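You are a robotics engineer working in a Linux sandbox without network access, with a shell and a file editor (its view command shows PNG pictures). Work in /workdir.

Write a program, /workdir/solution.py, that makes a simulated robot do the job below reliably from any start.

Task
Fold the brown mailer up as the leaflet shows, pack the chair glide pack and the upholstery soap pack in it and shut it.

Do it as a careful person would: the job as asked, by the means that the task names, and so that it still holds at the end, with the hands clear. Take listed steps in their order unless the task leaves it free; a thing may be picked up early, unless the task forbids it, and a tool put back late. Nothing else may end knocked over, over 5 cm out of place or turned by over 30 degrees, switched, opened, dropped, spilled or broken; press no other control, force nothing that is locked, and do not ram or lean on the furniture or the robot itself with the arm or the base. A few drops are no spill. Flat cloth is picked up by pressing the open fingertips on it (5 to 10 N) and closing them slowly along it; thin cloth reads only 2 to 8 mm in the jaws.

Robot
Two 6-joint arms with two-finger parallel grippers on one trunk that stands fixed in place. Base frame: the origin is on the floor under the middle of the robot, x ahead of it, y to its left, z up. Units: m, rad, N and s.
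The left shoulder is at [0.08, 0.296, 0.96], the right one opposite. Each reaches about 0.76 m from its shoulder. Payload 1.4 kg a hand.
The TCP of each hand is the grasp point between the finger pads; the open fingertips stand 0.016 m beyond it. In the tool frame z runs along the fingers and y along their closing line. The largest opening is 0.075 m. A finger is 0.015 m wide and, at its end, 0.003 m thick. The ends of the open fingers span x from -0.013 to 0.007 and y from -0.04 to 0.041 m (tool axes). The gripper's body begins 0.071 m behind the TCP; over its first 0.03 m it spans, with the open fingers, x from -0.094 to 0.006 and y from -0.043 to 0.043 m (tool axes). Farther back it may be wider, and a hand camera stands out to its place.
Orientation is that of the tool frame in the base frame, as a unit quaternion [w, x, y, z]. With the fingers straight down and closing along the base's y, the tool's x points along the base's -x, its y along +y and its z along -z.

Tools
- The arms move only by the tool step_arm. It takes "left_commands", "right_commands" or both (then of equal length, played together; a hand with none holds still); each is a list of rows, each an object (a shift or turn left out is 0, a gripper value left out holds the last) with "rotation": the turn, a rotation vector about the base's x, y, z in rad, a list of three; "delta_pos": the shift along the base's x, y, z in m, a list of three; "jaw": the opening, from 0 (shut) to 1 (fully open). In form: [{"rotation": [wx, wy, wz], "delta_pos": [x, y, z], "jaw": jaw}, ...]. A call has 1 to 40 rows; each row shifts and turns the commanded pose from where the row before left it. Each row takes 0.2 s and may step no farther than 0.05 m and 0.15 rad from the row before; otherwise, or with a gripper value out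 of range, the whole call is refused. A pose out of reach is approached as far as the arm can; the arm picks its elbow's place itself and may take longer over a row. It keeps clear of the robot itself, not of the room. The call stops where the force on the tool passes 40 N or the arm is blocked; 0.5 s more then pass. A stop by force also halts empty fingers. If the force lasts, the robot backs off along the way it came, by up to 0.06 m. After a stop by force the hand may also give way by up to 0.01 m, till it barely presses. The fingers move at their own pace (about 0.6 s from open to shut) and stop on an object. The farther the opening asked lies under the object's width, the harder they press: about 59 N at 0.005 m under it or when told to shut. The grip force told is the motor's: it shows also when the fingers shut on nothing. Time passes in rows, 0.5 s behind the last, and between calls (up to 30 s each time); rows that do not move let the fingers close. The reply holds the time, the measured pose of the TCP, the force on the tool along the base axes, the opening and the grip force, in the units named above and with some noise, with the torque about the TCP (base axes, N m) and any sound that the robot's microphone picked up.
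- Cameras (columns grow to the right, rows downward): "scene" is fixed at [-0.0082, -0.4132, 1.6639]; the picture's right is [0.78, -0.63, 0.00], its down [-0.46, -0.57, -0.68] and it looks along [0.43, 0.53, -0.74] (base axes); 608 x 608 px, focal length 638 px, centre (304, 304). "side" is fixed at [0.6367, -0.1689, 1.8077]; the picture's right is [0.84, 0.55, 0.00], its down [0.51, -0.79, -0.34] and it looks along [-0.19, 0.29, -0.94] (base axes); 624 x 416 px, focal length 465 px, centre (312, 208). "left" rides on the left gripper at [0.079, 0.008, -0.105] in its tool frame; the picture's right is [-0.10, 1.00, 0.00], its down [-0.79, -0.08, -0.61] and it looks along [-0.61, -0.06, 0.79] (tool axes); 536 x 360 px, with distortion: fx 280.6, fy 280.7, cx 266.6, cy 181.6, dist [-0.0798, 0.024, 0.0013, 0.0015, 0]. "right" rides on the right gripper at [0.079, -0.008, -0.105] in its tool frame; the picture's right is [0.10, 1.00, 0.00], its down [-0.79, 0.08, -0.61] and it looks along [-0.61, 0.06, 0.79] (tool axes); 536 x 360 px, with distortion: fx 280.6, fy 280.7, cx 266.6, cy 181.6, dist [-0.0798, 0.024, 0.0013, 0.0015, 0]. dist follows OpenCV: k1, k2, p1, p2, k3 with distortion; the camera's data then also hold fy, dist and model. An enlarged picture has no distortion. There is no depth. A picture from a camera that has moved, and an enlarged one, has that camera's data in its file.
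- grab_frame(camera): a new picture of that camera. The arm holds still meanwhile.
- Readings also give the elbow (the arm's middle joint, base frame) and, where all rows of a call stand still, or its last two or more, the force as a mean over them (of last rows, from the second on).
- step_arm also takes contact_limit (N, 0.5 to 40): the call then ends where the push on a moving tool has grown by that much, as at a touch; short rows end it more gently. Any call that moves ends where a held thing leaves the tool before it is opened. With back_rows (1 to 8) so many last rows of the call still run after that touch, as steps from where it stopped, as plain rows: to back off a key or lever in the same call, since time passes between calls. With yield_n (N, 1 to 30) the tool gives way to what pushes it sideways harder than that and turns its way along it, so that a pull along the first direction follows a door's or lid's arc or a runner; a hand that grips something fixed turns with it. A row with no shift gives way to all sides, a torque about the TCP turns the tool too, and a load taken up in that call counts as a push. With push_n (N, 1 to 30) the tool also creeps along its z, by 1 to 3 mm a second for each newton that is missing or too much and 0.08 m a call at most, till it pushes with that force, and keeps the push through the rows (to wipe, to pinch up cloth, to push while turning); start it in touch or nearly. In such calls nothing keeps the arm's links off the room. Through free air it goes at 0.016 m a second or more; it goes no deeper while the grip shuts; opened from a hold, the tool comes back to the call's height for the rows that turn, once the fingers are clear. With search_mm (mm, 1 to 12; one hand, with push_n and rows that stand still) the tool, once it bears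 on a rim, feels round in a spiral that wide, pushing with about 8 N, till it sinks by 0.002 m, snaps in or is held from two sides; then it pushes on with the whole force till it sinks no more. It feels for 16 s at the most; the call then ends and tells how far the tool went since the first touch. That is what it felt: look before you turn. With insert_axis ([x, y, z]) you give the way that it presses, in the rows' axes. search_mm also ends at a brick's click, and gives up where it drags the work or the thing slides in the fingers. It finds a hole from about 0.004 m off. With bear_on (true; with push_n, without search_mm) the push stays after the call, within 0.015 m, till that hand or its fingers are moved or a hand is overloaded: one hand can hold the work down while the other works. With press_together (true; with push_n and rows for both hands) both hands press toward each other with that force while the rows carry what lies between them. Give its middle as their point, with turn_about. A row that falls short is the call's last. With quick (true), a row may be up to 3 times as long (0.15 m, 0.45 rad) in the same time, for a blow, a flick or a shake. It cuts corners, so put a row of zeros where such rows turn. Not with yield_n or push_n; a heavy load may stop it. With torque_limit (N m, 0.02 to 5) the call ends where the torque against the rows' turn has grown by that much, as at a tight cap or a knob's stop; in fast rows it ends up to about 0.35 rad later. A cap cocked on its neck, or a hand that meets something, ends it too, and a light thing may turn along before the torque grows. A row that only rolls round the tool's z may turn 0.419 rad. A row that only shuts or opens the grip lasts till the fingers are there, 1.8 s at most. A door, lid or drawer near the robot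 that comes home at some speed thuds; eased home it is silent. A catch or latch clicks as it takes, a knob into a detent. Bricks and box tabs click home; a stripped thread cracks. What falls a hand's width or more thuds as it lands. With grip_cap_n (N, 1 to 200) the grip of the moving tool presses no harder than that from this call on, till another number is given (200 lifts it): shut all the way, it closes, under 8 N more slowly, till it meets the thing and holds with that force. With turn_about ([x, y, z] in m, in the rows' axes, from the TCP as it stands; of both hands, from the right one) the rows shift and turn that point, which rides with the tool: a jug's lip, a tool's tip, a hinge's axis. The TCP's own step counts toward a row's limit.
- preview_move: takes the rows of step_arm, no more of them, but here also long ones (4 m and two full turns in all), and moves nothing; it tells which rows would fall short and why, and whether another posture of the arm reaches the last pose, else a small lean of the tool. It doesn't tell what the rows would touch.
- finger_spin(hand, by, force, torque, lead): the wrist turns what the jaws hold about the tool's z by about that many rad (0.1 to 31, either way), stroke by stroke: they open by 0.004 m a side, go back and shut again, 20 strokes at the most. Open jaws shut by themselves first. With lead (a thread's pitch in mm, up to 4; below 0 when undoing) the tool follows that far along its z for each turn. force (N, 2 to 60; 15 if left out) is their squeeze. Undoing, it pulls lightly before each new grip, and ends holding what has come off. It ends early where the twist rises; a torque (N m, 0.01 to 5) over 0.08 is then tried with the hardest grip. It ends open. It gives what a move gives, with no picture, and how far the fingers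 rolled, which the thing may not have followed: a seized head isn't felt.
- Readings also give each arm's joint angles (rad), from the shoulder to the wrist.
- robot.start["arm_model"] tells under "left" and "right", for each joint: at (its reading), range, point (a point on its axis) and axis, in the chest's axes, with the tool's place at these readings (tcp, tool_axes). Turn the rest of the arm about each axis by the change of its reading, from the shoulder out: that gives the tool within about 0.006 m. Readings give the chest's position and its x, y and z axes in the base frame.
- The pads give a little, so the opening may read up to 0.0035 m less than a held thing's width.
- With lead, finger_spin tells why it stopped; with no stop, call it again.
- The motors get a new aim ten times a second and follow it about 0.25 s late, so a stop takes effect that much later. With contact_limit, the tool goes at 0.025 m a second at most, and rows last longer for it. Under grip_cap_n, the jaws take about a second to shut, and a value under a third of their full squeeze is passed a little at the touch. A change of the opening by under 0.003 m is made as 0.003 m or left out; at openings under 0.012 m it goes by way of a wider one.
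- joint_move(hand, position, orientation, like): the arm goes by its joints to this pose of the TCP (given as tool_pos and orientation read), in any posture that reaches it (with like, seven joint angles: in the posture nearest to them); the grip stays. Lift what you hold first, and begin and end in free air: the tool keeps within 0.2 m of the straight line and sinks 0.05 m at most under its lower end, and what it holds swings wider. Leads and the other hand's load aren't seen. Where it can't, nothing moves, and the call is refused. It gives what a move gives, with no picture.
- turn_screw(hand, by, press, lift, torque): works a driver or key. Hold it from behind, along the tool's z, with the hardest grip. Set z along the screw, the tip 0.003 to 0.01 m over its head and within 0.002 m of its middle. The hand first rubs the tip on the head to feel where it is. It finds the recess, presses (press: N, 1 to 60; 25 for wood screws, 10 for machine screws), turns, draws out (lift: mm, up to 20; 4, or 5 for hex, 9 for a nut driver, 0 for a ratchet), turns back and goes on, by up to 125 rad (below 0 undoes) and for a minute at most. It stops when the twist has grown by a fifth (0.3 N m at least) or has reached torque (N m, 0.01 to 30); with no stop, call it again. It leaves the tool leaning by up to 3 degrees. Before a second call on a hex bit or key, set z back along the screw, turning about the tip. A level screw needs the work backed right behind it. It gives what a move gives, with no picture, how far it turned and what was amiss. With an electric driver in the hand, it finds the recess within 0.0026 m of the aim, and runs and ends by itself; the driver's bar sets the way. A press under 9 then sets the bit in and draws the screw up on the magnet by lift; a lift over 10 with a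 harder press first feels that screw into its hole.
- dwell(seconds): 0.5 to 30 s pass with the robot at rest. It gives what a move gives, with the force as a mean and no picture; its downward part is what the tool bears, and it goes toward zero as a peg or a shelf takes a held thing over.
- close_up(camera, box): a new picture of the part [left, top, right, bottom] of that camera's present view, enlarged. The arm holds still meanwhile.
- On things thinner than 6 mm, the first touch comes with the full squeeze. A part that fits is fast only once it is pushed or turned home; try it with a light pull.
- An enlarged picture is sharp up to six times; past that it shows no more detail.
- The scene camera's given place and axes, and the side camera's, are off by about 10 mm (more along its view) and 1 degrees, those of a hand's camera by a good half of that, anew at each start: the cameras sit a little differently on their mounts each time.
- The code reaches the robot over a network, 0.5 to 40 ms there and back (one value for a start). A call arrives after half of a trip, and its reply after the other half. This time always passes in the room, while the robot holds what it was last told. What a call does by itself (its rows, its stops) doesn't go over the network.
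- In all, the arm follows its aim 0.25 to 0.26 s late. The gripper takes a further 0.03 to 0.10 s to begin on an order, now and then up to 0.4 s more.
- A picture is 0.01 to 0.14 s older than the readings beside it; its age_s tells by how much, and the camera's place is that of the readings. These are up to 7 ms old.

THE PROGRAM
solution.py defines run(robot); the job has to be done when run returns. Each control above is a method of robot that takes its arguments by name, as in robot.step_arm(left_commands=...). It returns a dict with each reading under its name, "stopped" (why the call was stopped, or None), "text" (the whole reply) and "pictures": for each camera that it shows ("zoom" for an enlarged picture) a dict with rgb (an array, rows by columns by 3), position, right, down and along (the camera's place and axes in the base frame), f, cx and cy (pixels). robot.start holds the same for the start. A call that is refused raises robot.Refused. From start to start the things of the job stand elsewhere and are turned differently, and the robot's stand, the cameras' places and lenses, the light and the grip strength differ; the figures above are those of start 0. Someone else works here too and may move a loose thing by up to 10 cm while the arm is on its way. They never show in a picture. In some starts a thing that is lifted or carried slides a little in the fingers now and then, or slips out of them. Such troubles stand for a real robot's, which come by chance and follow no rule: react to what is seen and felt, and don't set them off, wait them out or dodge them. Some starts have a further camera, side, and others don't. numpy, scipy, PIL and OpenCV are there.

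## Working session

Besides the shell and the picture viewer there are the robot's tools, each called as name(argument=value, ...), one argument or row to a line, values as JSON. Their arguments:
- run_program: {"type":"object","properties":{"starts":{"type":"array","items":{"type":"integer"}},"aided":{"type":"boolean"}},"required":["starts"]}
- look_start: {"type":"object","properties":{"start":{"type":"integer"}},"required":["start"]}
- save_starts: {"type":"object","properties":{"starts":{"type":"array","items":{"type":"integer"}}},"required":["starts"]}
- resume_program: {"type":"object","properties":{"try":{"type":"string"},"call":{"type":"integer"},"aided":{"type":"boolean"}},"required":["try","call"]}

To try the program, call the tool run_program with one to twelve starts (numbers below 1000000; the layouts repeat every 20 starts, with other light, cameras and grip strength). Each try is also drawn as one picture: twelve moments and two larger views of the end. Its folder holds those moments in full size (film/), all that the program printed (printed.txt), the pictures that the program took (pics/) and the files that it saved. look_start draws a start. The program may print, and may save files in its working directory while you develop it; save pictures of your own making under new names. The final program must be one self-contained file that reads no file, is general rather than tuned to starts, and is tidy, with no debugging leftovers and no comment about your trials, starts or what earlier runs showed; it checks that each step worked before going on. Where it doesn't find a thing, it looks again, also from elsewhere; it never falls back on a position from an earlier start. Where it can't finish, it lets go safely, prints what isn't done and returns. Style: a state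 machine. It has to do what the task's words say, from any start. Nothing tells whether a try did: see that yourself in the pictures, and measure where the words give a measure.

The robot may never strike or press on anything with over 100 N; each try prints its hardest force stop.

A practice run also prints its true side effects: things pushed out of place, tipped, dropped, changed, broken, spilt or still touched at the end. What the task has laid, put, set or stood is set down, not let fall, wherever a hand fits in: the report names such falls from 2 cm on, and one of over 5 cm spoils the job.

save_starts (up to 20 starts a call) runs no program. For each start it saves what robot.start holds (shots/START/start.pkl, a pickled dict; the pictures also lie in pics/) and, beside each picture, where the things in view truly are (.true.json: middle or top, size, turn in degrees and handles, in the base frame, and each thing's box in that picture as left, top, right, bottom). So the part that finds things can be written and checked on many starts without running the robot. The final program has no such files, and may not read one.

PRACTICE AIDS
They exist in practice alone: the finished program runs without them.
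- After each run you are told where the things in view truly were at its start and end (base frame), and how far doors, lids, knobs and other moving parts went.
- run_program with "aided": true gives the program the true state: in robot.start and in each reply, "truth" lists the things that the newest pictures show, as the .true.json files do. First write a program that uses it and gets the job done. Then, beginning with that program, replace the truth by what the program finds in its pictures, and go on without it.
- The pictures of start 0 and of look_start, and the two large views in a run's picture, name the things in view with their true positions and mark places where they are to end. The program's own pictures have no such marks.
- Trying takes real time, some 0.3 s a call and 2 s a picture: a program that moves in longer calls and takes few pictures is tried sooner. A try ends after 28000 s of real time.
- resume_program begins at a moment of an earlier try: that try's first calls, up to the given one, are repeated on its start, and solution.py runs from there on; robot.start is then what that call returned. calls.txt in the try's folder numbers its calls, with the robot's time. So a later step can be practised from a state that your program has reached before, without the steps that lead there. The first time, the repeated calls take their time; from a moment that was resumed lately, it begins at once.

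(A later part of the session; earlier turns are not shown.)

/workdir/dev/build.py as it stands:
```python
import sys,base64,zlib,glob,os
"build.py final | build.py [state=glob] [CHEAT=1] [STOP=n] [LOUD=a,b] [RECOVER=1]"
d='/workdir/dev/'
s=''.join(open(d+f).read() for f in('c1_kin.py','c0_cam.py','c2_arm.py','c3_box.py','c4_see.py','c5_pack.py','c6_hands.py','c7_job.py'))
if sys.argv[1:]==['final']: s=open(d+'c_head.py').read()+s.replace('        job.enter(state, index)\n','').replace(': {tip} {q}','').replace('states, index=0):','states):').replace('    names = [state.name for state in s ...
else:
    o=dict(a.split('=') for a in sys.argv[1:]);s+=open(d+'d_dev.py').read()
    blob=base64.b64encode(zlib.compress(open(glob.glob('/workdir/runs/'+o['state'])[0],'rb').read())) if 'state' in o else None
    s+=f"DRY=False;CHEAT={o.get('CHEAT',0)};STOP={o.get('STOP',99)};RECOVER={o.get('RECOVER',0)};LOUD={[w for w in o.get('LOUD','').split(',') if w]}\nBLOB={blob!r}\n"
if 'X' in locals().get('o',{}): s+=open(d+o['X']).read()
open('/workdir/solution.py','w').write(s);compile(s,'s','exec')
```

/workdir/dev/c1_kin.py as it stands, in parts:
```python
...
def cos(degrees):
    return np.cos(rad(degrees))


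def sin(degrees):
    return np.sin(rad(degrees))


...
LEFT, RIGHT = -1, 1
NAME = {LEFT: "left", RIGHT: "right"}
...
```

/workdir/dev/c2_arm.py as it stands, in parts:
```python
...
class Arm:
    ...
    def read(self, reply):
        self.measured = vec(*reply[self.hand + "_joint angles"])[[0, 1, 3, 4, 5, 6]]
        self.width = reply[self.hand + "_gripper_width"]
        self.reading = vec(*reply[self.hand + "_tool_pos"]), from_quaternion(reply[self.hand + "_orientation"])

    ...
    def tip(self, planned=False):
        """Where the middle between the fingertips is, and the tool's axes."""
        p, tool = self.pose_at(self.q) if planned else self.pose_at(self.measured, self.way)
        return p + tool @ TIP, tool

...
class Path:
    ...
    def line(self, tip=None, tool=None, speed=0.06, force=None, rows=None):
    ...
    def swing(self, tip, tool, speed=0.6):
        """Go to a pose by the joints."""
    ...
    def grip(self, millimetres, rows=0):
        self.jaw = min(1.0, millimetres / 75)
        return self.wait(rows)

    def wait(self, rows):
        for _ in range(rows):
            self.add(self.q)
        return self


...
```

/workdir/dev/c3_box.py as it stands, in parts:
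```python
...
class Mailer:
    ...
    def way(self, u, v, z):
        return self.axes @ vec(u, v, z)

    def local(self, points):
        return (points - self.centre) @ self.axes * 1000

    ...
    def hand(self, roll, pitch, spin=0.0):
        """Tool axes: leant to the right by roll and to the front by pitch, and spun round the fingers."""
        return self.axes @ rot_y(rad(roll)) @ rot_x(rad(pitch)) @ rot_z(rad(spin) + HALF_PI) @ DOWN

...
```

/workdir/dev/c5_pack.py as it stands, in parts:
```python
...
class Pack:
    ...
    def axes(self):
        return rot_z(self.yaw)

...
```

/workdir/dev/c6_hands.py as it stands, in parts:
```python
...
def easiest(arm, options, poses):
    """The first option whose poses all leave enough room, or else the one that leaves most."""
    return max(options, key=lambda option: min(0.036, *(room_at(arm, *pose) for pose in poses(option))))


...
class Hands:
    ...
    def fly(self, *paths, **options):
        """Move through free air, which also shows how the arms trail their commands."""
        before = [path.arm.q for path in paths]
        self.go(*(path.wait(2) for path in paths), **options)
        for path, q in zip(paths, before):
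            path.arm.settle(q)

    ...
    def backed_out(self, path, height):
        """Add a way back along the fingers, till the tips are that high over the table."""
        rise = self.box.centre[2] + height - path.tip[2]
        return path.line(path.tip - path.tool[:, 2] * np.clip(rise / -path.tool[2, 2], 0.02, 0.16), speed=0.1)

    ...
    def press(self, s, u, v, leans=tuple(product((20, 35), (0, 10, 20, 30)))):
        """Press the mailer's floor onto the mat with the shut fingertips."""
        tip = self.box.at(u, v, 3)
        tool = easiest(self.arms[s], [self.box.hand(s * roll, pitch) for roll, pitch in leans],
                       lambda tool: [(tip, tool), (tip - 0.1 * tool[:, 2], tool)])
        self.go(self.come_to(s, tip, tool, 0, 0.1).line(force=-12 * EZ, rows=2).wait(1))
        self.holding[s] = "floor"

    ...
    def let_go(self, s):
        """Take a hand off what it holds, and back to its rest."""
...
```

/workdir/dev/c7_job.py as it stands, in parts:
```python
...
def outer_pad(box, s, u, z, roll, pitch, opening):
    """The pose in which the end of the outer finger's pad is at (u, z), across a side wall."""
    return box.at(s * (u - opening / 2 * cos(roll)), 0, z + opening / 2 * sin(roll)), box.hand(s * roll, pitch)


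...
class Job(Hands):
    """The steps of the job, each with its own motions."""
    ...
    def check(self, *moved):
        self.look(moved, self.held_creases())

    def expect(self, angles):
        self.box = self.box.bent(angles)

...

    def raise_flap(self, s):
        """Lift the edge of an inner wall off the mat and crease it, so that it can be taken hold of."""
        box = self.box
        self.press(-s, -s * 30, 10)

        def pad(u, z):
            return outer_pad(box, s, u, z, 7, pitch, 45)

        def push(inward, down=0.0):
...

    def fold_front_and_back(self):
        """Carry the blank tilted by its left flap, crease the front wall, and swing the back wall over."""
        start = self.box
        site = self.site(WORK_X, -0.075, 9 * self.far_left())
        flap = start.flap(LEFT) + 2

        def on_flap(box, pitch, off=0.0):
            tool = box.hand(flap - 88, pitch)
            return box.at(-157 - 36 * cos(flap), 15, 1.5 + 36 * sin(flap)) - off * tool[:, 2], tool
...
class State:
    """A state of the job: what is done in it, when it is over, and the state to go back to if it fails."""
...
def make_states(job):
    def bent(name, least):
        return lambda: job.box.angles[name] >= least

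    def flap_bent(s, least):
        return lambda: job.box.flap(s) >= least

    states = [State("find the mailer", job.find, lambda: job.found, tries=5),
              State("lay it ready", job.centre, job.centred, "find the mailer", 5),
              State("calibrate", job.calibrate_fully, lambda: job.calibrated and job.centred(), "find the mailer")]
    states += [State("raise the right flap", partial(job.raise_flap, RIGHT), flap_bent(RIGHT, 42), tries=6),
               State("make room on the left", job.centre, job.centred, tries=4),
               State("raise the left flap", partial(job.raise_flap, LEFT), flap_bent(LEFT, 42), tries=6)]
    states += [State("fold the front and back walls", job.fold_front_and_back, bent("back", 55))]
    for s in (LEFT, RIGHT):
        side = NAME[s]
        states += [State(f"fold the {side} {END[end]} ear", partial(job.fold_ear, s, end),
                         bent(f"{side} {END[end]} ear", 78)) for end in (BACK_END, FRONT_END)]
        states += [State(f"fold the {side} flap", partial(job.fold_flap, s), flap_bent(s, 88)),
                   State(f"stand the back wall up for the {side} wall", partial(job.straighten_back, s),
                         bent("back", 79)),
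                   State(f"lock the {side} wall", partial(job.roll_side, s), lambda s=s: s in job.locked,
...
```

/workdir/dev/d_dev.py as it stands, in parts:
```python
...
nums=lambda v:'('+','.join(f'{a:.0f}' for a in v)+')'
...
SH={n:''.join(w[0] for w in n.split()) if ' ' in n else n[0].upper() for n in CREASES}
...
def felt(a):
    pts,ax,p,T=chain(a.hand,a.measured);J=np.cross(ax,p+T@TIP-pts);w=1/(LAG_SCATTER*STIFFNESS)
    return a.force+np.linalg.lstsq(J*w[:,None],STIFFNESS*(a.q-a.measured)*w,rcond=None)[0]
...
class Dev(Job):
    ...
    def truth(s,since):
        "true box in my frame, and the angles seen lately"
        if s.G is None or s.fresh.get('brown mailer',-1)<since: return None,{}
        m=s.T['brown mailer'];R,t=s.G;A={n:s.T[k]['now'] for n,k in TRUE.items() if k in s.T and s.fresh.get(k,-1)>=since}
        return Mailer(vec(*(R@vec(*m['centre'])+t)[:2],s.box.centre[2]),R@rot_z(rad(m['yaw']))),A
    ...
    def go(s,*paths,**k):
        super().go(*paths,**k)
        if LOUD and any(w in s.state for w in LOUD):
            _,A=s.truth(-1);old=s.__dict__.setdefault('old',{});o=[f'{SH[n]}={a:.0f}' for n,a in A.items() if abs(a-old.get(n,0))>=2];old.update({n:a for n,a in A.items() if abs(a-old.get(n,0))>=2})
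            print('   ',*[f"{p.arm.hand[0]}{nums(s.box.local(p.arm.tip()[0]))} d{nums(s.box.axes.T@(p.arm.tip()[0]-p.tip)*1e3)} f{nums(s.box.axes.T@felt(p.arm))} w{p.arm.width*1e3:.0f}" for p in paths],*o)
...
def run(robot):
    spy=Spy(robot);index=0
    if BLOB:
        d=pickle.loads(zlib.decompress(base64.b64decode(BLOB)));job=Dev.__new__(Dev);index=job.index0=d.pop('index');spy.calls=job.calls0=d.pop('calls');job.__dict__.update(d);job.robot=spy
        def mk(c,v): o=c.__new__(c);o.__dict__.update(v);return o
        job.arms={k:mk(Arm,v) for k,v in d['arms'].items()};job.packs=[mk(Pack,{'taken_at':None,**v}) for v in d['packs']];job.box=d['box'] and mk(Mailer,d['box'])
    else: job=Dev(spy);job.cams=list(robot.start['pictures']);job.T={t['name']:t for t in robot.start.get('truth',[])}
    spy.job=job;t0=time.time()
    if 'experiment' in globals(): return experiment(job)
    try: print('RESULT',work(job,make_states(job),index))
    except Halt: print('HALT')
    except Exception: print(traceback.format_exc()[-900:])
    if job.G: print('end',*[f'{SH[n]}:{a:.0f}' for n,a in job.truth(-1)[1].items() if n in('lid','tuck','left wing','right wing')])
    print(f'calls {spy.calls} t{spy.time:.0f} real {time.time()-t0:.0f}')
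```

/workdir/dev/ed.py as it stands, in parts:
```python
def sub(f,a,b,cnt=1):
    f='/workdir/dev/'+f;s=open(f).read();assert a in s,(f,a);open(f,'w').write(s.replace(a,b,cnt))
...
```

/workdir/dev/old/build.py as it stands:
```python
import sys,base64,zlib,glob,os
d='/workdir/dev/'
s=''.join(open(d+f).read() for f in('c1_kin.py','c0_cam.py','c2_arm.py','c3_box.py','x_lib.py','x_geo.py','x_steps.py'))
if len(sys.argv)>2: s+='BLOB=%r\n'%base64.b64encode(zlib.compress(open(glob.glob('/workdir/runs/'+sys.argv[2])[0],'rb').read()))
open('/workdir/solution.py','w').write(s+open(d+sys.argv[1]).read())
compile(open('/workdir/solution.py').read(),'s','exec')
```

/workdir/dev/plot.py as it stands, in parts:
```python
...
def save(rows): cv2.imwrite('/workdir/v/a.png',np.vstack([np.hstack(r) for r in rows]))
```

```bash
cd /workdir/runs; for f in 086* 087* 089* 09[0-4]* 096*; do echo "== $f"; head -30 $f/printed.txt | cut -c1-130; done 2>/dev/null | head -170
```

```text
== 086_start25
(-142,-12,47) d (-1,-5,0) f (2,2,-2) [-1.5, 0.0, 2.3] [-0.08, 0.09, -0.07] [-0.312  0.525  2.258 -0.03   0.723  0.086] [ 0.007  0.
(-125,-0,31) d (-4,-4,5) f (4,4,-4) [-9.2, 6.1, 14.0] [0.6, 0.53, -0.2] [-0.264  0.581  2.246 -0.14   0.745  0.176] [ 0.016  0.018
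== 087_start25
[11] lock the left wall call 182 t0
  stop stopped in row 6 (left hand): the held thing left the tool; the commanded pose is now the 
  heard click, click
  look40 281/320 moved(2,3)y-0.7 L=-2 | err(2,0)y-0.2 
[12] fold the right back ear call 198 t624
  look41 498/562 moved(-26,18)y1.7  | err(2,2)y-0.5 
  pinch 2.2 (-2,1,1)
  look42 300/358 moved(8,2)y-1.5  | err(0,-2)y-0.4 tilt1 
  look43 329/370 moved(-2,-0)y0.1 rbe=100 rw=-0 | err(1,-1)y-0.3 rw:-0
[13] fold the right front ear call 218 t690
  look44 319/351 moved(-1,-0)y-0.3 rfe=98 | err(0,0)y-0.6 rfe:96
[14] fold the right flap call 226 t723
  look45 311/340 moved(-1,-1)y0.2 rt=81 ri=23 | err(0,-0)y-0.5 ri:2
[16] lock the right wall call 234 t757
  stop stopped in row 6 (right hand): the held thing left the tool; the commanded pose is now the
  heard click, click
  look46 243/278 moved(-4,4)y1.2  | err(1,0)y-0.3 
[17] pack the chair glide pack call 250 t796
  look49 545/616 moved(-2,7)y-2.0  | err(1,1)y-0.4 
  pack [ 0.495 -0.222] -101 fit0.98 32 err(1,1,0) y-1
  pack [ 0.491 -0.223] -101 fit0.97 32 err(3,-3,0) y-1
  inside True fit0.99 (-61,-1,12) y88  true(-41,1,12) y90
  look55 529/623 moved(0,-0)y-0.0  | err(1,0)y-0.4 
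[18] pack the upholstery soap pack call 275 t855
  pack [ 0.688 -0.058] 39 fit0.61 47 err(-2,-1,0) y-2
  pack [ 0.686 -0.058] 42 fit0.88 47 err(-3,-0,0) y1
  inside True fit0.91 (45,-3,12) y92  true(24,-2,12) y90
  look62 527/618 moved(1,1)y0.0  | err(2,1)y-0.4 
[19] fold the left wing call 295 t900
  pinch 8.8 (0,-2,-2)
== 089_start30
    l(-106,-17,124) d(-2,0,-0) f(0,0,0) w0 F=88 B=82 rt=58 lfe=90 lbe=90 lo=90 lt=70 li=109
    l(-90,-0,72) d(-2,-0,4) f(1,1,-2) w0
    l(-91,-2,70) d(-3,-2,2) f(1,1,-7) w0
    l(-91,-1,70) d(-3,-1,2) f(1,1,-7) w0
    l(-90,5,90) d(-2,5,2) f(0,-0,-0) w0
    l(-103,-17,125) d(1,0,1) f(0,0,-0) w0
    l(-89,-0,72) d(-1,-0,4) f(1,1,-1) w0
    l(-90,-2,70) d(-2,-2,2) f(1,1,-12) w0
    l(-90,-2,70) d(-2,-2,2) f(1,1,-12) w0
    l(-90,4,90) d(-2,4,2) f(0,0,0) w0
    l(-104,-15,126) d(0,2,1) f(0,0,-0) w0
    l(-90,-1,72) d(-2,-1,4) f(1,1,-1) w0
    l(-91,-3,69) d(-3,-3,1) f(1,1,-18) w0
    l(-91,-3,69) d(-3,-3,1) f(1,1,-18) w0
    l(-90,4,91) d(-2,4,3) f(1,-0,-1) w0
    l(-194,-20,136) d(1,0,1) f(0,-0,-0) w0
  look40 300/349 moved(-1,1)y0.4 lt=84 li=104 | err(1,0)y0.2 rfe:1 lt:70
== 090_start28
(-181,-43,89) f (0,1,-0) w74.6 {'lo': -0.0, 'lt': 94.0, 'li': 6.1, 'B': 82.3, 'F': 89.7}
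(-180,-44,89) f (0,1,-0) w74.6 {'lo': -0.0, 'lt': 94.0, 'li': 6.1, 'B': 82.3, 'F': 89.4}
(-126,-2,34) f (1,0,-0) w74.6 {'lo': -0.0, 'lt': 94.0, 'li': 6.1, 'F': 89.5}
(-70,-0,77) f (3,0,-0) w74.8 {'lo': 88.6, 'lt': 85.4, 'li': 5.9, 'B': 82.1, 'F': 90.4}
(-74,-6,5) f (1,1,-8) w43.6 {'lo': 88.9, 'lt': 90.2, 'li': 59.7, 'B': 83.8, 'F': 90.4}
(-80,-2,8) f (-0,1,-3) w27.3 {'lo': 89.1, 'lt': 92.2, 'li': 70.8, 'B': 84.3, 'F': 90.4}
(-89,-1,9) f (0,1,-1) w8.6 {'lo': 90.0, 'lt': 69.5, 'li': 110.6, 'B': 82.5, 'F': 90.4}
(-89,-2,9) f (0,1,-1) w9.0 {'lo': 89.9, 'lt': 71.5, 'li': 108.6, 'B': 82.6, 'F': 90.4}
(-89,-1,8) f (0,1,-1) w9.2 {'lo': 89.8, 'lt': 76.9, 'li': 103.3, 'B': 83.0, 'F': 90.4}
  heard click, click
(-89,-1,9) f (0,1,-1) w26.4 {'lo': 89.6, 'lt': 81.9, 'li': 97.4, 'B': 87.8, 'F': 90.5}
(-91,-56,121) f (-0,-1,1) w26.4 {'lo': 89.6, 'lt': 81.9, 'li': 97.4, 'B': 87.9, 'F': 90.5}
(-196,-21,135) f (0,0,-0) w0.0 {'lt': 81.9, 'B': 87.9, 'F': 90.5}
  look42 252/314 moved(2,2)y-1.2  | err(0,1)y-0.1 
== 091_start30
(-182,-42,87) f (-0,0,0) w75.0 {'lo': 89.8, 'lt': 69.6, 'li': 108.8, 'B': 82.5, 'F': 87.9}
(-182,-42,87) f (-0,0,0) w75.0 {'lo': 89.8, 'lt': 69.6, 'li': 108.6, 'B': 82.5, 'F': 82.3}
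(-135,5,33) f (2,1,-1) w75.0 {'lo': 89.8, 'lt': 69.6, 'li': 108.5, 'B': 82.5, 'F': 82.2}
(-70,-1,76) f (2,0,0) w75.0 {'lo': 84.5, 'lt': 52.8, 'li': 58.8, 'B': 80.2, 'F': 82.8}
(-68,-23,5) f (0,5,-15) w42.2 {'lo': 88.2, 'lt': 66.1, 'li': 82.8, 'B': 80.9, 'F': 87.2}
  stop stopped in row 6 (left hand): the held thing left the tool; the commanded pose is now the 
(-79,-14,9) f (-0,2,-2) w27.0 {'lo': 89.1, 'lt': 69.7, 'li': 96.0, 'B': 81.3, 'F': 87.0}
(-87,-11,9) f (0,2,0) w8.4 {'lo': 90.0, 'lt': 69.3, 'li': 110.8, 'B': 82.0, 'F': 86.9}
(-86,-13,5) f (-1,4,-21) w9.3 {'lo': 89.9, 'lt': 72.7, 'li': 107.4, 'B': 82.6, 'F': 86.6}
(-86,-11,6) f (-1,4,-7) w9.3 {'lo': 89.8, 'lt': 72.9, 'li': 107.3, 'B': 82.7, 'F': 86.5}
(-92,-11,6) f (0,4,-7) w26.4 {'lo': 89.8, 'lt': 74.2, 'li': 105.8, 'B': 82.8, 'F': 86.4}
(-94,-56,123) f (-0,-1,-2) w26.4 {'lo': 89.7, 'lt': 75.8, 'li': 103.3, 'B': 82.8, 'F': 86.2}
(-195,-20,136) f (0,-0,-0) w0.0 {'lt': 76.7, 'B': 82.8, 'F': 85.9}
  look40 299/367 moved(6,9)y-0.5 B=82 lo=84 lt=93 li=95 | err(2,1)y0.3 tilt1 B:83 rfe:1 lt:77
== 092_start30
(-182,-42,87) f (-0,0,0) w75.0 {'lo': 89.8, 'lt': 69.6, 'li': 108.8, 'B': 82.5, 'F': 87.9}
(-182,-42,87) f (-0,0,0) w75.0 {'lo': 89.8, 'lt': 69.6, 'li': 108.6, 'B': 82.5, 'F': 82.3}
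(-134,4,32) f (2,1,-1) w75.0 {'lo': 89.8, 'lt': 69.6, 'li': 108.5, 'B': 82.5, 'F': 82.2}
(-69,-2,75) f (2,1,0) w75.0 {'lo': 85.1, 'lt': 52.9, 'li': 58.9, 'B': 80.4, 'F': 83.5}
(-69,-23,5) f (1,5,-15) w41.2 {'lo': 88.2, 'lt': 66.9, 'li': 83.3, 'B': 81.1, 'F': 87.6}
(-79,-16,7) f (-0,2,-2) w27.3 {'lo': 89.0, 'lt': 70.5, 'li': 95.2, 'B': 81.4, 'F': 87.3}
(-87,-15,8) f (0,2,-0) w8.4 {'lo': 89.9, 'lt': 69.6, 'li': 110.5, 'B': 82.0, 'F': 87.2}
(-87,-17,5) f (-0,5,-22) w9.3 {'lo': 89.8, 'lt': 73.2, 'li': 106.9, 'B': 82.6, 'F': 87.0}
(-87,-15,6) f (-0,5,-9) w9.3 {'lo': 89.8, 'lt': 73.5, 'li': 106.7, 'B': 82.8, 'F': 87.0}
(-94,-15,6) f (1,5,-9) w26.4 {'lo': 89.8, 'lt': 74.8, 'li': 105.3, 'B': 82.8, 'F': 87.0}
(-92,-55,122) f (0,-1,1) w26.4 {'lo': 89.7, 'lt': 76.2, 'li': 102.9, 'B': 82.8, 'F': 86.8}
(-99,-10,105) f (0,-0,0) w0.0 {'lo': 89.7, 'lt': 76.6, 'li': 102.6, 'F': 86.8}
  heard click, click
(-89,3,117) f (0,-1,0) w0.0 {'lo': 89.6, 'lt': 80.0, 'li': 99.2, 'F': 87.2}
(-194,-21,135) f (0,-0,-0) w0.0 {'lt': 80.0, 'B': 87.6, 'F': 87.4}
  look40 305/349 moved(3,4)y-0.1 L=-3 | err(1,-0)y-0.2 rfe:1
== 093_start28
(195,31,136) d (-0,0,1) f [ 0.2 -0.1  0.4] w0 ro=0 rt=-0 ri=-0 z 0.742 0.742 0.742 0
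(195,31,136) d (-0,0,1) f [ 0.2 -0.1  0.4] w0 ro=0 rt=-0 ri=-0 z 0.741 0.742 0.742 0
(207,-0,74) d (1,-0,1) f [-0.2  0.  -0. ] w45 ro=0 rt=-0 ri=-0 z 0.741 0.742 0.742 0
(209,-2,22) d (2,-2,1) f [-0.5  0.4 -0.4] w45 ro=0 rt=-0 ri=-0 z 0.741 0.742 0.742 0
(209,-1,3) d (3,-1,-1) f [-0.1  0.1 -0.9] w45 ro=0 rt=-0 ri=-0 z 0.741 0.742 0.742 0
(200,0,3) d (-2,0,1) f [-3.5  0.  -1.4] w45 ro=0 rt=-0 ri=-0 z 0.741 0.741 0.741 0
(199,0,14) d (-0,0,-2) f [-3.8 -0.2  0.6] w45 ro=3 rt=2 ri=2 z 0.741 0.745 0.749 0
(192,1,43) d (-0,1,-0) f [-4.1 -0.2 -0.3] w45 ro=9 rt=9 ri=9 z 0.741 0.752 0.767 0
(181,0,55) d (-4,0,0) f [-4.3  0.  -0.4] w45 ro=1 rt=-1 ri=-1 z 0.741 0.742 0.742 0
(156,9,63) d (-24,9,6) f [-2.2 -0.2 -0.3] w45 ro=1 rt=-1 ri=-1 z 0.741 0.742 0.742 0
(147,9,63) d (-30,9,6) f [-2.2  0.  -0.2] w45 ro=1 rt=-1 ri=-1 z 0.741 0.742 0.742 0
(137,8,58) d (-24,8,6) f [-0.3 -0.3 -0.2] w45 ro=1 rt=-1 ri=-1 z 0.741 0.742 0.742 0
(105,4,42) d (-9,4,4) f [-0.1 -0.2 -0.5] w45 ro=1 rt=-1 ri=-1 z 0.741 0.742 0.742 0
(106,3,42) d (-8,3,3) f [-0.2 -0.2 -0.2] w45 ro=1 rt=-1 ri=-1 z 0.741 0.742 0.742 0
(106,3,42) d (-8,3,3) f [-0.2 -0.2 -0.2] w45 ro=1 rt=-1 ri=-1 z 0.741 0.742 0.742 0
(188,1,99) d (-4,1,-1) f [ 0.6 -0.2  0.4] w45 ro=1 rt=-1 ri=-1 z 0.741 0.742 0.742 0
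(191,-2,100) d (-1,-2,-0) f [ 0.1  0.1 -0.3] w45 ro=1 rt=-1 ri=-1 z 0.742 0.742 0.742 0
(191,-2,100) d (-1,-2,0) f [ 0.1  0.1 -0.4] w45 ro=1 rt=-1 ri=-1 z 0.742 0.742 0.742 0
(196,30,134) d (0,-0,-1) f [-0.3 -0.2  0.2] w0 ro=1 rt=-1 ri=-1 z 0.742 0.742 0.742 0
  look28 467/487 moved(-0,0)y0.1 rt=-0 | err(0,0)y-0.1 rt:-1
== 094_start30
(-180,-43,86) d (1,-1,-2) f [-0.3  0.   0.1] w74 lo=0 lt=59 li=44 z 0.741 0.745 0.778 0
(-181,-43,87) d (1,-1,-1) f [ 0.3  0.2 -0.4] w74 lo=0 lt=59 li=44 z 0.746 0.756 0.789 3
(-133,-2,35) d (-8,-2,3) f [ 3.6  3.  -3.2] w74 lo=-9 lt=52 li=44 z 0.745 0.744 0.777 2
(-65,-1,78) d (4,-1,2) f [ 0.4 -0.9  0.2] w74 lo=8 lt=82 li=58 z 0.741 0.754 0.774 0
(-69,-18,7) d (5,-18,-1) f [  0.9   5.  -15. ] w41 lo=1 lt=59 li=44 z 0.741 0.746 0.779 0
(-81,-12,9) d (1,-12,-7) f [ 0.3  1.3 -1.4] w27 lo=4 lt=59 li=44 z 0.741 0.749 0.781 0
(-87,-12,9) d (3,-12,-7) f [0.4 1.2 0.7] w2 lo=4 lt=59 li=44 z 0.741 0.749 0.781 0
(-87,-12,5) d (4,-12,1) f [  0.    4.4 -20.8] w3 lo=4 lt=59 li=44 z 0.741 0.749 0.781 0
(-87,-10,7) d (3,-10,3) f [-0.1  4.6 -7.6] w3 lo=4 lt=59 li=44 z 0.741 0.749 0.781 0
(-82,-6,8) d (8,-6,4) f [-1.2  3.6 -6.3] w26 lo=0 lt=59 li=44 z 0.741 0.745 0.778 0
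(-88,-56,123) d (5,6,3) f [-1.  -0.8 -0.6] w26 lo=4 li=44 z 0.741 0.745 0.782 0
(-97,-9,107) d (1,1,2) f [ 0.1  0.2 -0.4] w0 lo=4 lt=59 li=44 z 0.741 0.749 0.782 0
(-91,4,117) d (-3,4,-0) f [ 0.5 -0.5  1. ] w0 lo=4 li=44 z 0.741 0.749 0.782 0
(-193,-20,136) d (2,0,1) f [-0.  -0.1 -0. ] w0 lt=59 li=44 z 0.741 0.749 0.782 0
  look38 337/384 moved(6,5)y-1.6 B=80 lo=0 lt=58 li=84 | err(2,-1)y-0.4 B:80 rfe:1 lt:59 li:44
== 096_start50
(-188,-40,86) d (3,2,-1) f [-1.  -0.9  1.5] w75 lo=0 lt=15 li=87 F=88 B=82 0
(-188,-40,86) d (3,2,-1) f [-1.  -1.   1.5] w75 lo=0 lt=15 li=87 F=87 B=82 2
(-129,3,32) d (-5,3,1) f [ 1.   0.5 -0.7] w75 lo=0 lt=15 li=87 F=87 2
(-70,6,78) d (-1,6,2) f [ 1.1 -1.6  0.3] w75 lo=91 lt=15 li=87 F=89 B=82 0
(-74,15,16) d (1,-13,4) f [  2.8  18.  -27.1] w42 lo=88 lt=31 li=114 F=88 B=82 0
(-80,23,19) d (2,-5,3) f [  0.8  10.  -13.7] w27 lo=90 lt=42 li=119 F=88 B=81 0
(-88,23,19) d (2,-5,3) f [  0.8   8.8 -10.1] w8 lo=90 lt=56 li=123 F=88 B=81 0
(-88,22,16) d (3,-6,4) f [  0.3  10.8 -30.4] w9 lo=90 lt=61 li=118 F=88 B=82 0
(-82,24,18) d (9,-4,6) f [ -0.3  10.2 -11.8] w26 lo=89 lt=66 li=98 F=88 B=82 0
(-88,15,124) d (3,15,4) f [-0.5 -3.2  2.1] w26 lo=52 lt=33 li=82 F=88 0
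(-193,-18,136) d (2,2,1) f [-0.6  0.3  0.5] w0 lo=52 lt=33 li=82 F=88 B=82 0
  look38 253/385 moved(3,4)y-0.7 B=81 lo=71 lt=67 li=125 | err(2,-1)y-0.7 B:82 rfe:1 rt:63 ri:8 lo:52 lt:33 li:82
```

```bash
cd /workdir/dev; ls ../runs/095_start50/*.state ../runs/095_start29/*.state ../runs/095_start37/*.state | tr '\n' ' '; cat > x1.py <<'E'
def experiment(job):
    st=make_states(job)[job.index0];job.state=st.name;go=Job.go
    s=LEFT if 'left' in st.name else RIGHT;N=NAME[s]
    def loud(*paths,**k):
        rows=[p.rows for p in paths];n=max(map(len,rows))
        fine=n>30 and paths[0].arm is job.arms[s] and any(np.any(r[2]) for r in rows[0])
        if not fine: return go(job,*paths,**k)
        cuts=[0]+[n-c for c in CUTS]+[n]
        for i,j in zip(cuts,cuts[1:]):
            for p,r in zip(paths,rows): p.rows=r[i:j]
            go(job,*paths,**k)
            job.robot.grab_frame(camera='scene')
            A=job.truth(job.robot.calls)[1];a=job.arms[s];T=job.T
            print(n-j,nums(job.box.local(a.tip()[0])),'d',nums(job.box.axes.T@(a.tip()[0]-a.tip(True)[0])*1e3),'f',(job.box.axes.T@felt(a)).round(1),*[f'{SH[n]}={A[n]:.1f}' for n in(N+' outer',N+' top',N+' inner') if n in A],T['brown mailer']['tilt'])
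    job.go=loud
    st.act()
CUTS=[28,26,24,23,22,21,20,19,18,16,15,14,13,12,10,8]
E
python3 build.py state='095_start50/89.state' X=x1.py
```

```text
../runs/095_start29/102.state ../runs/095_start29/124.state ../runs/095_start29/136.state ../runs/095_start29/150.state ../runs/095_start29/158.state ../runs/095_start29/165.state ../runs/095_start29/18.state ../runs/095_start29/182.state ../runs/095_start29/200.state ../runs/095_start29/218.state ../runs/095_start29/225.state ../runs/095_start29/25.state ../runs/095_start29/64.state ../runs/095_start29/76.state ../runs/095_start29/83.state ../runs/095_start29/90.state ../runs/095_start37/108.state ../runs/095_start37/130.state ../runs/095_start37/142.state ../runs/095_start37/157.state ../runs/095_start37/165.state ../runs/095_start37/17.state ../runs/095_start37/172.state ../runs/095_start37/190.state ../runs/095_start37/24.state ../runs/095_start37/31.state ../runs/095_start37/70.state ../runs/095_start37/82.state ../runs/095_start37/89.state ../runs/095_start37/96.state ../runs/095_start50/101.state ../runs/095_start50/123.state ../runs/095_start50/135.state ../runs/095_start50/150.state ../runs/095_start50/158.state ../runs/095_start50/165.state ../runs/095_start50/17.state ../runs/095_start50/182.state ../runs/095_start50/199.state ../runs/095_start50/217.state ../runs/095_start50/232.state ../runs/095_start50/24.state ../runs/095_start50/63.state ../runs/095_start50/75.state ../runs/095_start50/82.state ../runs/095_start50/89.state 
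```

resume_program(
  try="095_start50",
  call=89,
  aided=true,
)

```text
start 50: the program ran to its end; ended at 289 s after 43 calls; force stops 0; side effects: none; picture: runs/097_start50/film.png
truly, at the start (base frame, m): brown mailer middle [0.357, 0.26, 0.741], turned -91.0 degrees; chair glide pack middle [0.608, -0.143, 0.749], turned 125.0 degrees; brown mailer inside top [0.361, 0.26, 0.743], turned -91.0 degrees; upholstery soap pack middle [0.599, -0.032, 0.749], turned 128.0 degrees; brown mailer front wall middle [0.269, 0.261, 0.741], turned to 0.0 degrees (shut 90.0, open 0.0); brown mailer right front ear middle [0.269, 0.146, 0.741], turned to -0.0 degrees (shut 90.0, open 0.0); brown mailer right outer wall middle [0.355, 0.135, 0.741], turned to -0.0 degrees (shut 90.0, open 0.0); brown mailer back wall middle [0.445, 0.259, 0.741], turned to -0.0 degrees (shut 90.0, open 0.0); brown mailer left front ear middle [0.271, 0.376, 0.741], turned to -0.0 degrees (shut 90.0, open 0.0); brown mailer right wall top middle [0.355, 0.1, 0.741], turned to 0.0 degrees (shut 90.0, open 0.0); brown mailer left outer wall middle [0.358, 0.385, 0.741], turned to -0.0 degrees (shut 90.0, open 0.0); brown mailer right back ear middle [0.442, 0.144, 0.741], turned to 0.0 degrees (shut 90.0, open 0.0); brown mailer right inner wall middle [0.355, 0.066, 0.741], turned to 0.0 degrees (shut 90.0, open 0.0); brown mailer left wall top middle [0.358, 0.42, 0.741], turned to 0.0 degrees (shut 90.0, open 0.0); brown mailer left back ear middle [0.444, 0.374, 0.741], turned to 0.0 degrees (shut 90.0, open 0.0); brown mailer lid middle [0.531, 0.258, 0.741], turned to -0.0 degrees (shut 90.0, open 0.0)
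truly, at the end (base frame, m): brown mailer middle [0.401, 0.237, 0.741], turned -91.0 degrees; chair glide pack middle [0.608, -0.143, 0.749], turned 125.0 degrees; brown mailer inside top [0.405, 0.237, 0.743], turned -91.0 degrees; upholstery soap pack middle [0.599, -0.032, 0.749], turned 128.0 degrees; brown mailer right inner wall middle [0.397, 0.068, 0.777], turned to 7.9 degrees (shut 90.0, open 0.0); brown mailer left inner wall middle [0.405, 0.411, 0.773], turned to 40.4 degrees (shut 90.0, open 0.0); brown mailer right wall top middle [0.398, 0.079, 0.745], turned to 63.3 degrees (shut 90.0, open 0.0); brown mailer left wall top middle [0.405, 0.396, 0.743], turned to 27.6 degrees (shut 90.0, open 0.0); brown mailer right outer wall middle [0.398, 0.112, 0.742], turned to 0.0 degrees (shut 90.0, open 0.0); brown mailer left outer wall middle [0.404, 0.362, 0.742], turned to 0.0 degrees (shut 90.0, open 0.0); brown mailer right front ear middle [0.312, 0.124, 0.742], turned to 0.0 degrees (shut 90.0, open 0.0); brown mailer left front ear middle [0.317, 0.354, 0.742], turned to 0.0 degrees (shut 90.0, open 0.0); white tray middle [0.385, -0.085, 0.752], turned -90.0 degrees; brown mailer right back ear middle [0.485, 0.12, 0.742], turned to 0.0 degrees (shut 90.0, open 0.0); brown mailer left back ear middle [0.49, 0.35, 0.742], turned to 0.0 degrees (shut 90.0, open 0.0); teal lint roller middle [0.5, 0.605, 0.832], turned -90.0 degrees
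truly, parts that move: brown mailer front wall turns from 90 (shut) to 0 (open) degrees: 0 at the start, 0 to 0 on the way, 0 at the end; brown mailer right front ear turns from 90 (shut) to 0 (open) degrees: -0 at the start, -0 to -0 on the way, 0 at the end; brown mailer right outer wall turns from 90 (shut) to 0 (open) degrees: -0 at the start, -0 to 0.6 on the way, 0 at the end; brown mailer back wall turns from 90 (shut) to 0 (open) degrees: -0 at the start, -0 to -0 on the way, 0 at the end; brown mailer left front ear turns from 90 (shut) to 0 (open) degrees: -0 at the start, -0 to -0 on the way, 0 at the end; brown mailer right wall top turns from 90 (shut) to 0 (open) degrees: 0 at the start, 0 to 120.2 on the way, 63.3 at the end; brown mailer left outer wall turns from 90 (shut) to 0 (open) degrees: -0 at the start, -0.1 to 9.6 on the way, 0 at the end; brown mailer right back ear turns from 90 (shut) to 0 (open) degrees: 0 at the start, 0 to 0 on the way, 0 at the end
28 (-200,-2,3) d (-0,-2,0) f [ 5.2  0.3 -1.4] lo=0.0 lt=0.1 li=-0.0 0
26 (-198,-2,20) d (0,-2,-3) f [4.4 0.2 1. ] lo=4.4 lt=3.3 li=3.0 0
24 (-191,-1,46) d (-0,-1,-2) f [4.2 0.1 0.4] lo=9.6 lt=10.5 li=9.8 0
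23 (-189,-0,51) d (-1,-0,-2) f [4.7 0.2 0.1] lo=9.1 lt=12.8 li=12.3 0
22 (-183,-1,54) d (0,-1,-3) f [5.  0.5 0.2] lo=5.8 lt=21.3 li=15.3 0
21 (-176,-1,57) d (7,-1,0) f [ 4.2  0.1 -1.5] lo=-0.0 lt=37.3 li=15.4 0
20 (-174,-1,58) d (6,-1,1) f [ 4.5  0.1 -2.2] lo=-0.0 lt=38.5 li=15.4 0
19 (-172,-1,59) d (7,-1,2) f [ 4.9 -0.  -3.3] lo=-0.0 lt=41.0 li=15.4 0
18 (-171,-1,59) d (6,-1,3) f [ 5.3 -0.1 -3.7] lo=-0.0 lt=41.5 li=15.6 0
16 (-169,-1,61) d (7,-1,4) f [ 5.6 -0.  -4.6] lo=-0.1 lt=42.9 li=16.1 0
15 (-169,-1,61) d (7,-1,4) f [ 5.6  0.  -4.6] lo=-0.1 lt=43.2 li=16.1 0
14 (-165,-0,63) d (4,-0,8) f [ 4.7  0.1 -6. ] lo=-0.1 lt=46.7 li=16.8 0
13 (-162,0,64) d (-0,0,12) f [ 4.   0.2 -7. ] lo=-0.1 lt=49.3 li=17.4 0
12 (-160,1,64) d (-6,1,14) f [ 3.9  0.4 -7.8] lo=-0.1 lt=50.7 li=17.5 0
10 (-152,1,66) d (-16,1,21) f [  4.4   0.6 -11.2] lo=-0.1 lt=55.2 li=20.5 0
8 (-110,-0,63) d (3,-0,24) f [  2.    0.4 -12.7] lo=-0.0 lt=54.4 li=65.7 0
0 (-100,0,57) d (14,0,18) f [-0.1 -0.2 -9.3] lo=-0.0 lt=52.6 li=78.5 0
  look31 460/491 moved(0,0)y0.1 lt=58 li=6 | err(0,-1)y-0.7 rt:63 lt:28 li:40
```

```bash
cd /workdir/dev; cp c7_job.py old/c7_ctx11.py; cat ed.py; python3 - <<'E'
from ed import *
f='c7_job.py'
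s=open(f).read()
a=s.index("    def raise_flap(self, s):");b=s.index("    def fold_front_and_back(self):")
s=s[:a]+'''    def stroke_flap(self, s, stroke):
        """Hold the floor down and move the edge of an inner wall with the pad of the outer finger.

        Each part of the stroke gives the pad's place, its push inward and downward, and the number of rows.
        """
        box = self.box
        if self.holding.get(-s) != "floor":
            self.press(-s, -s * 30, 10)

        def pad(u, z):
            return outer_pad(box, s, u, z, 7, pitch, 45)

        pitch = easiest(self.arms[s], (0, 10, 20, 30), lambda pitch: [
            outer_pad(box, s, u, z, 7, pitch, 45) for u, z in ((229, 0), (135, 40), (200, 100))])
        self.fly(self.path(s).grip(45).swing(*pad(229, 70)))
        path = self.path(s).line(*pad(229, 8)).wait(1)
        for u, z, inward, down, rows in stroke:
            path.line(*pad(u, z), force=box.way(-s * inward, 0, -down), rows=rows)
        self.go(self.backed_out(path, 0.1))

    def crease_flap(self, s):
        """Lift the edge off the mat and push it inward: the card gives way at the outer of its two close creases."""
        self.stroke_flap(s, [(228, 0, 0, 2.5, 4), (223, 0, 4, 2, 5), (223, -1, 3, 7, 3), (222, -1, 6, 7, 2),
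                             (222, 0, 5, 1, 2), (221, 20, 4.2, 0, 2), (213, 46, 4.2, 0.4, 2), (206, 54, 5.2, 1.3, 2),
                             (198, 55, 6.5, 2.2, 4), (184, 63, 3, 1.5, 3), (184, 63, 3, 1.5, 2), (220, 58, 0, 0, 4)])
        self.expect({NAME[s] + " top": 20})
        self.check(NAME[s] + " top")

    def raise_flap(self, s):
        """Reach under the creased inner wall and bend it up, so that it can be taken hold of."""
        arc = [(160 + 63 * cos(angle), 63 * sin(angle) - 20, 2 * (angle < 60), 0, 1)
               for angle in np.linspace(20, 100, 15)]
        self.stroke_flap(s, [(228, 1, 0, 0, 1), *arc, (136, 36, 1.5, 0, 3), (136, 36, 1.5, 0, 8), (165, 42, 0, 0, 3),
                             (207, 36, 0, 0, 4)])
        self.expect({NAME[s] + " top": 55 - self.box.angles[NAME[s] + " inner"]})
        self.let_go(-s)
        self.check(NAME[s] + " top")

'''+s[b:]
s=s.replace('''    states += [State("raise the right flap", partial(job.raise_flap, RIGHT), flap_bent(RIGHT, 42), tries=6),
               State("make room on the left", job.centre, job.centred, tries=4),
               State("raise the left flap", partial(job.raise_flap, LEFT), flap_bent(LEFT, 42), tries=6)]
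''','''    states += first_folds(RIGHT) + [State("make room on the left", job.centre, job.centred, tries=4)] + first_folds(LEFT)
''')
s=s.replace('''    states = [State("find the mailer"''','''    def first_folds(s):
        crease = State(f"crease the {NAME[s]} flap", partial(job.crease_flap, s), flap_bent(s, 12), tries=8)
        return [crease, State(f"raise the {NAME[s]} flap", partial(job.raise_flap, s), flap_bent(s, 42), crease.name, 4)]

    states = [State("find the mailer"''')
open(f,'w').write(s)
E
cd /workdir/runs; grep -n "shut the lid" -A8 095_start23/printed.txt | head -30 | cut -c1-200; python3 - <<'E'
from PIL import Image
import glob
ims=[Image.open(f) for f in ['095_start23/film/09_1036s.png','095_start23/film/10_1222s.png','095_start34/film/'+sorted(__import__('os').listdir('095_start34/film'))[9],'095_start34/film/'+sorted(__import__('os').listdir('095_start34/film'))[10]]]
print([i.size for i in ims])
w,h=ims[0].size
m=Image.new('RGB',(2*w,2*h))
for k,i in enumerate(ims): m.paste(i,((k%2)*w,(k//2)*h))
m.thumbnail((1300,1300));m.save('/workdir/v/a.png')
E
```

```text
def sub(f,a,b,cnt=1):
    f='/workdir/dev/'+f;s=open(f).read();assert a in s,(f,a);open(f,'w').write(s.replace(a,b,cnt))
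def between(f,a,b,new):
    f='/workdir/dev/'+f;s=open(f).read();i=s.index(a);j=s.index(b,i+1) if b else len(s);open(f,'w').write(s[:i]+new+s[j:])
76:[22] shut the lid call 350 t1092
77-  look78 482/618 moved(1,2)y-0.6  | err(-1,0)y-0.4 
78-  look79 LOST  | err(-122,74)y-11.4 tilt23 L:92 rt:93 ri:86
79:shut the lid: the mailer was not seen where it should be
80-  look80 LOST  | err(-11,8)y4.6 tilt9 rw:90 rt:93 ri:86 lw:89
81-the mailer was not seen where it should be
82-  look81 LOST  | err(-18,13)y3.5 tilt9 rw:90 rt:93 ri:86 lw:89
83-the mailer was not seen where it should be
84-  look82 LOST  | err(-11,8)y3.5 tilt9 rw:90 rt:93 ri:86 lw:89
85-the mailer was not seen where it should be
86-recover: the mailer was lost from sight
87-  look83 LOST  | err(-10,12)y4.6 tilt9 rw:90 rt:93 ri:86 lw:89
--
101:RESULT ['shut the lid']
102-end L:92 T:88 rw:90 lw:89
103-calls 456 t1413 real 1587
[(640, 400), (640, 400), (640, 400), (640, 400)]
```

View /workdir/v/a.png

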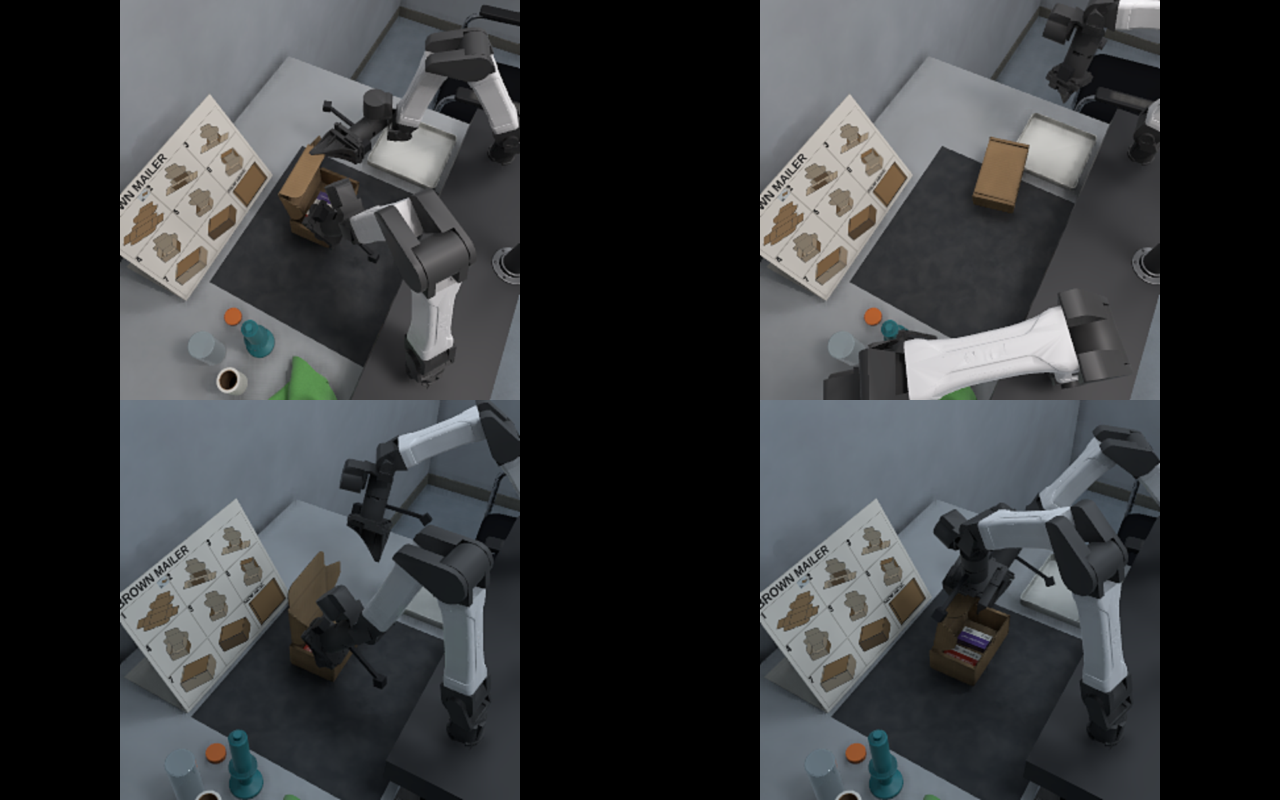

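```bash
cd /workdir/dev; python3 - <<'E'
from ed import *
sub('d_dev.py',"job.box=d['box'] and mk(Mailer,d['box'])","job.box=d['box'] and mk(Mailer,d['box']);index=job.index0=[t.name for t in make_states(job)].index(job.state)")
E
cat > x2.py <<'E'
def experiment(job):
    st=make_states(job)[job.index0];job.state=st.name;go=Job.go;n=[0]
    def loud(*paths,**k):
        go(job,*paths,**k);n[0]+=1
        if n[0]<FIRST: return
        job.robot.grab_frame(camera=CAM if CAM in job.cams else 'scene')
        true,A=job.truth(job.robot.calls);T=job.T['brown mailer']
        print(n[0],*[f"{a.hand[0]}{nums(job.box.local(a.tip()[0]))} d{nums(job.box.axes.T@(a.tip()[0]-a.tip(True)[0])*1e3)} f{nums(job.box.axes.T@felt(a))} w{a.width*1e3:.0f}" for a in job.arms.values()],*[f'{SH[n]}={A[n]:.0f}' for n in SHOW if n in A],true and nums(job.box.local(true.centre)[:2]),'z%.0f'%(T['centre'][2]*1e3-740),T['tilt'])
    job.go=loud
    st.act()
FIRST=3;CAM='side';SHOW=('lid','tuck','left wing','right wing')
E
python3 build.py state='095_start23/350.state' X=x2.py
```

```text
(no output)
```

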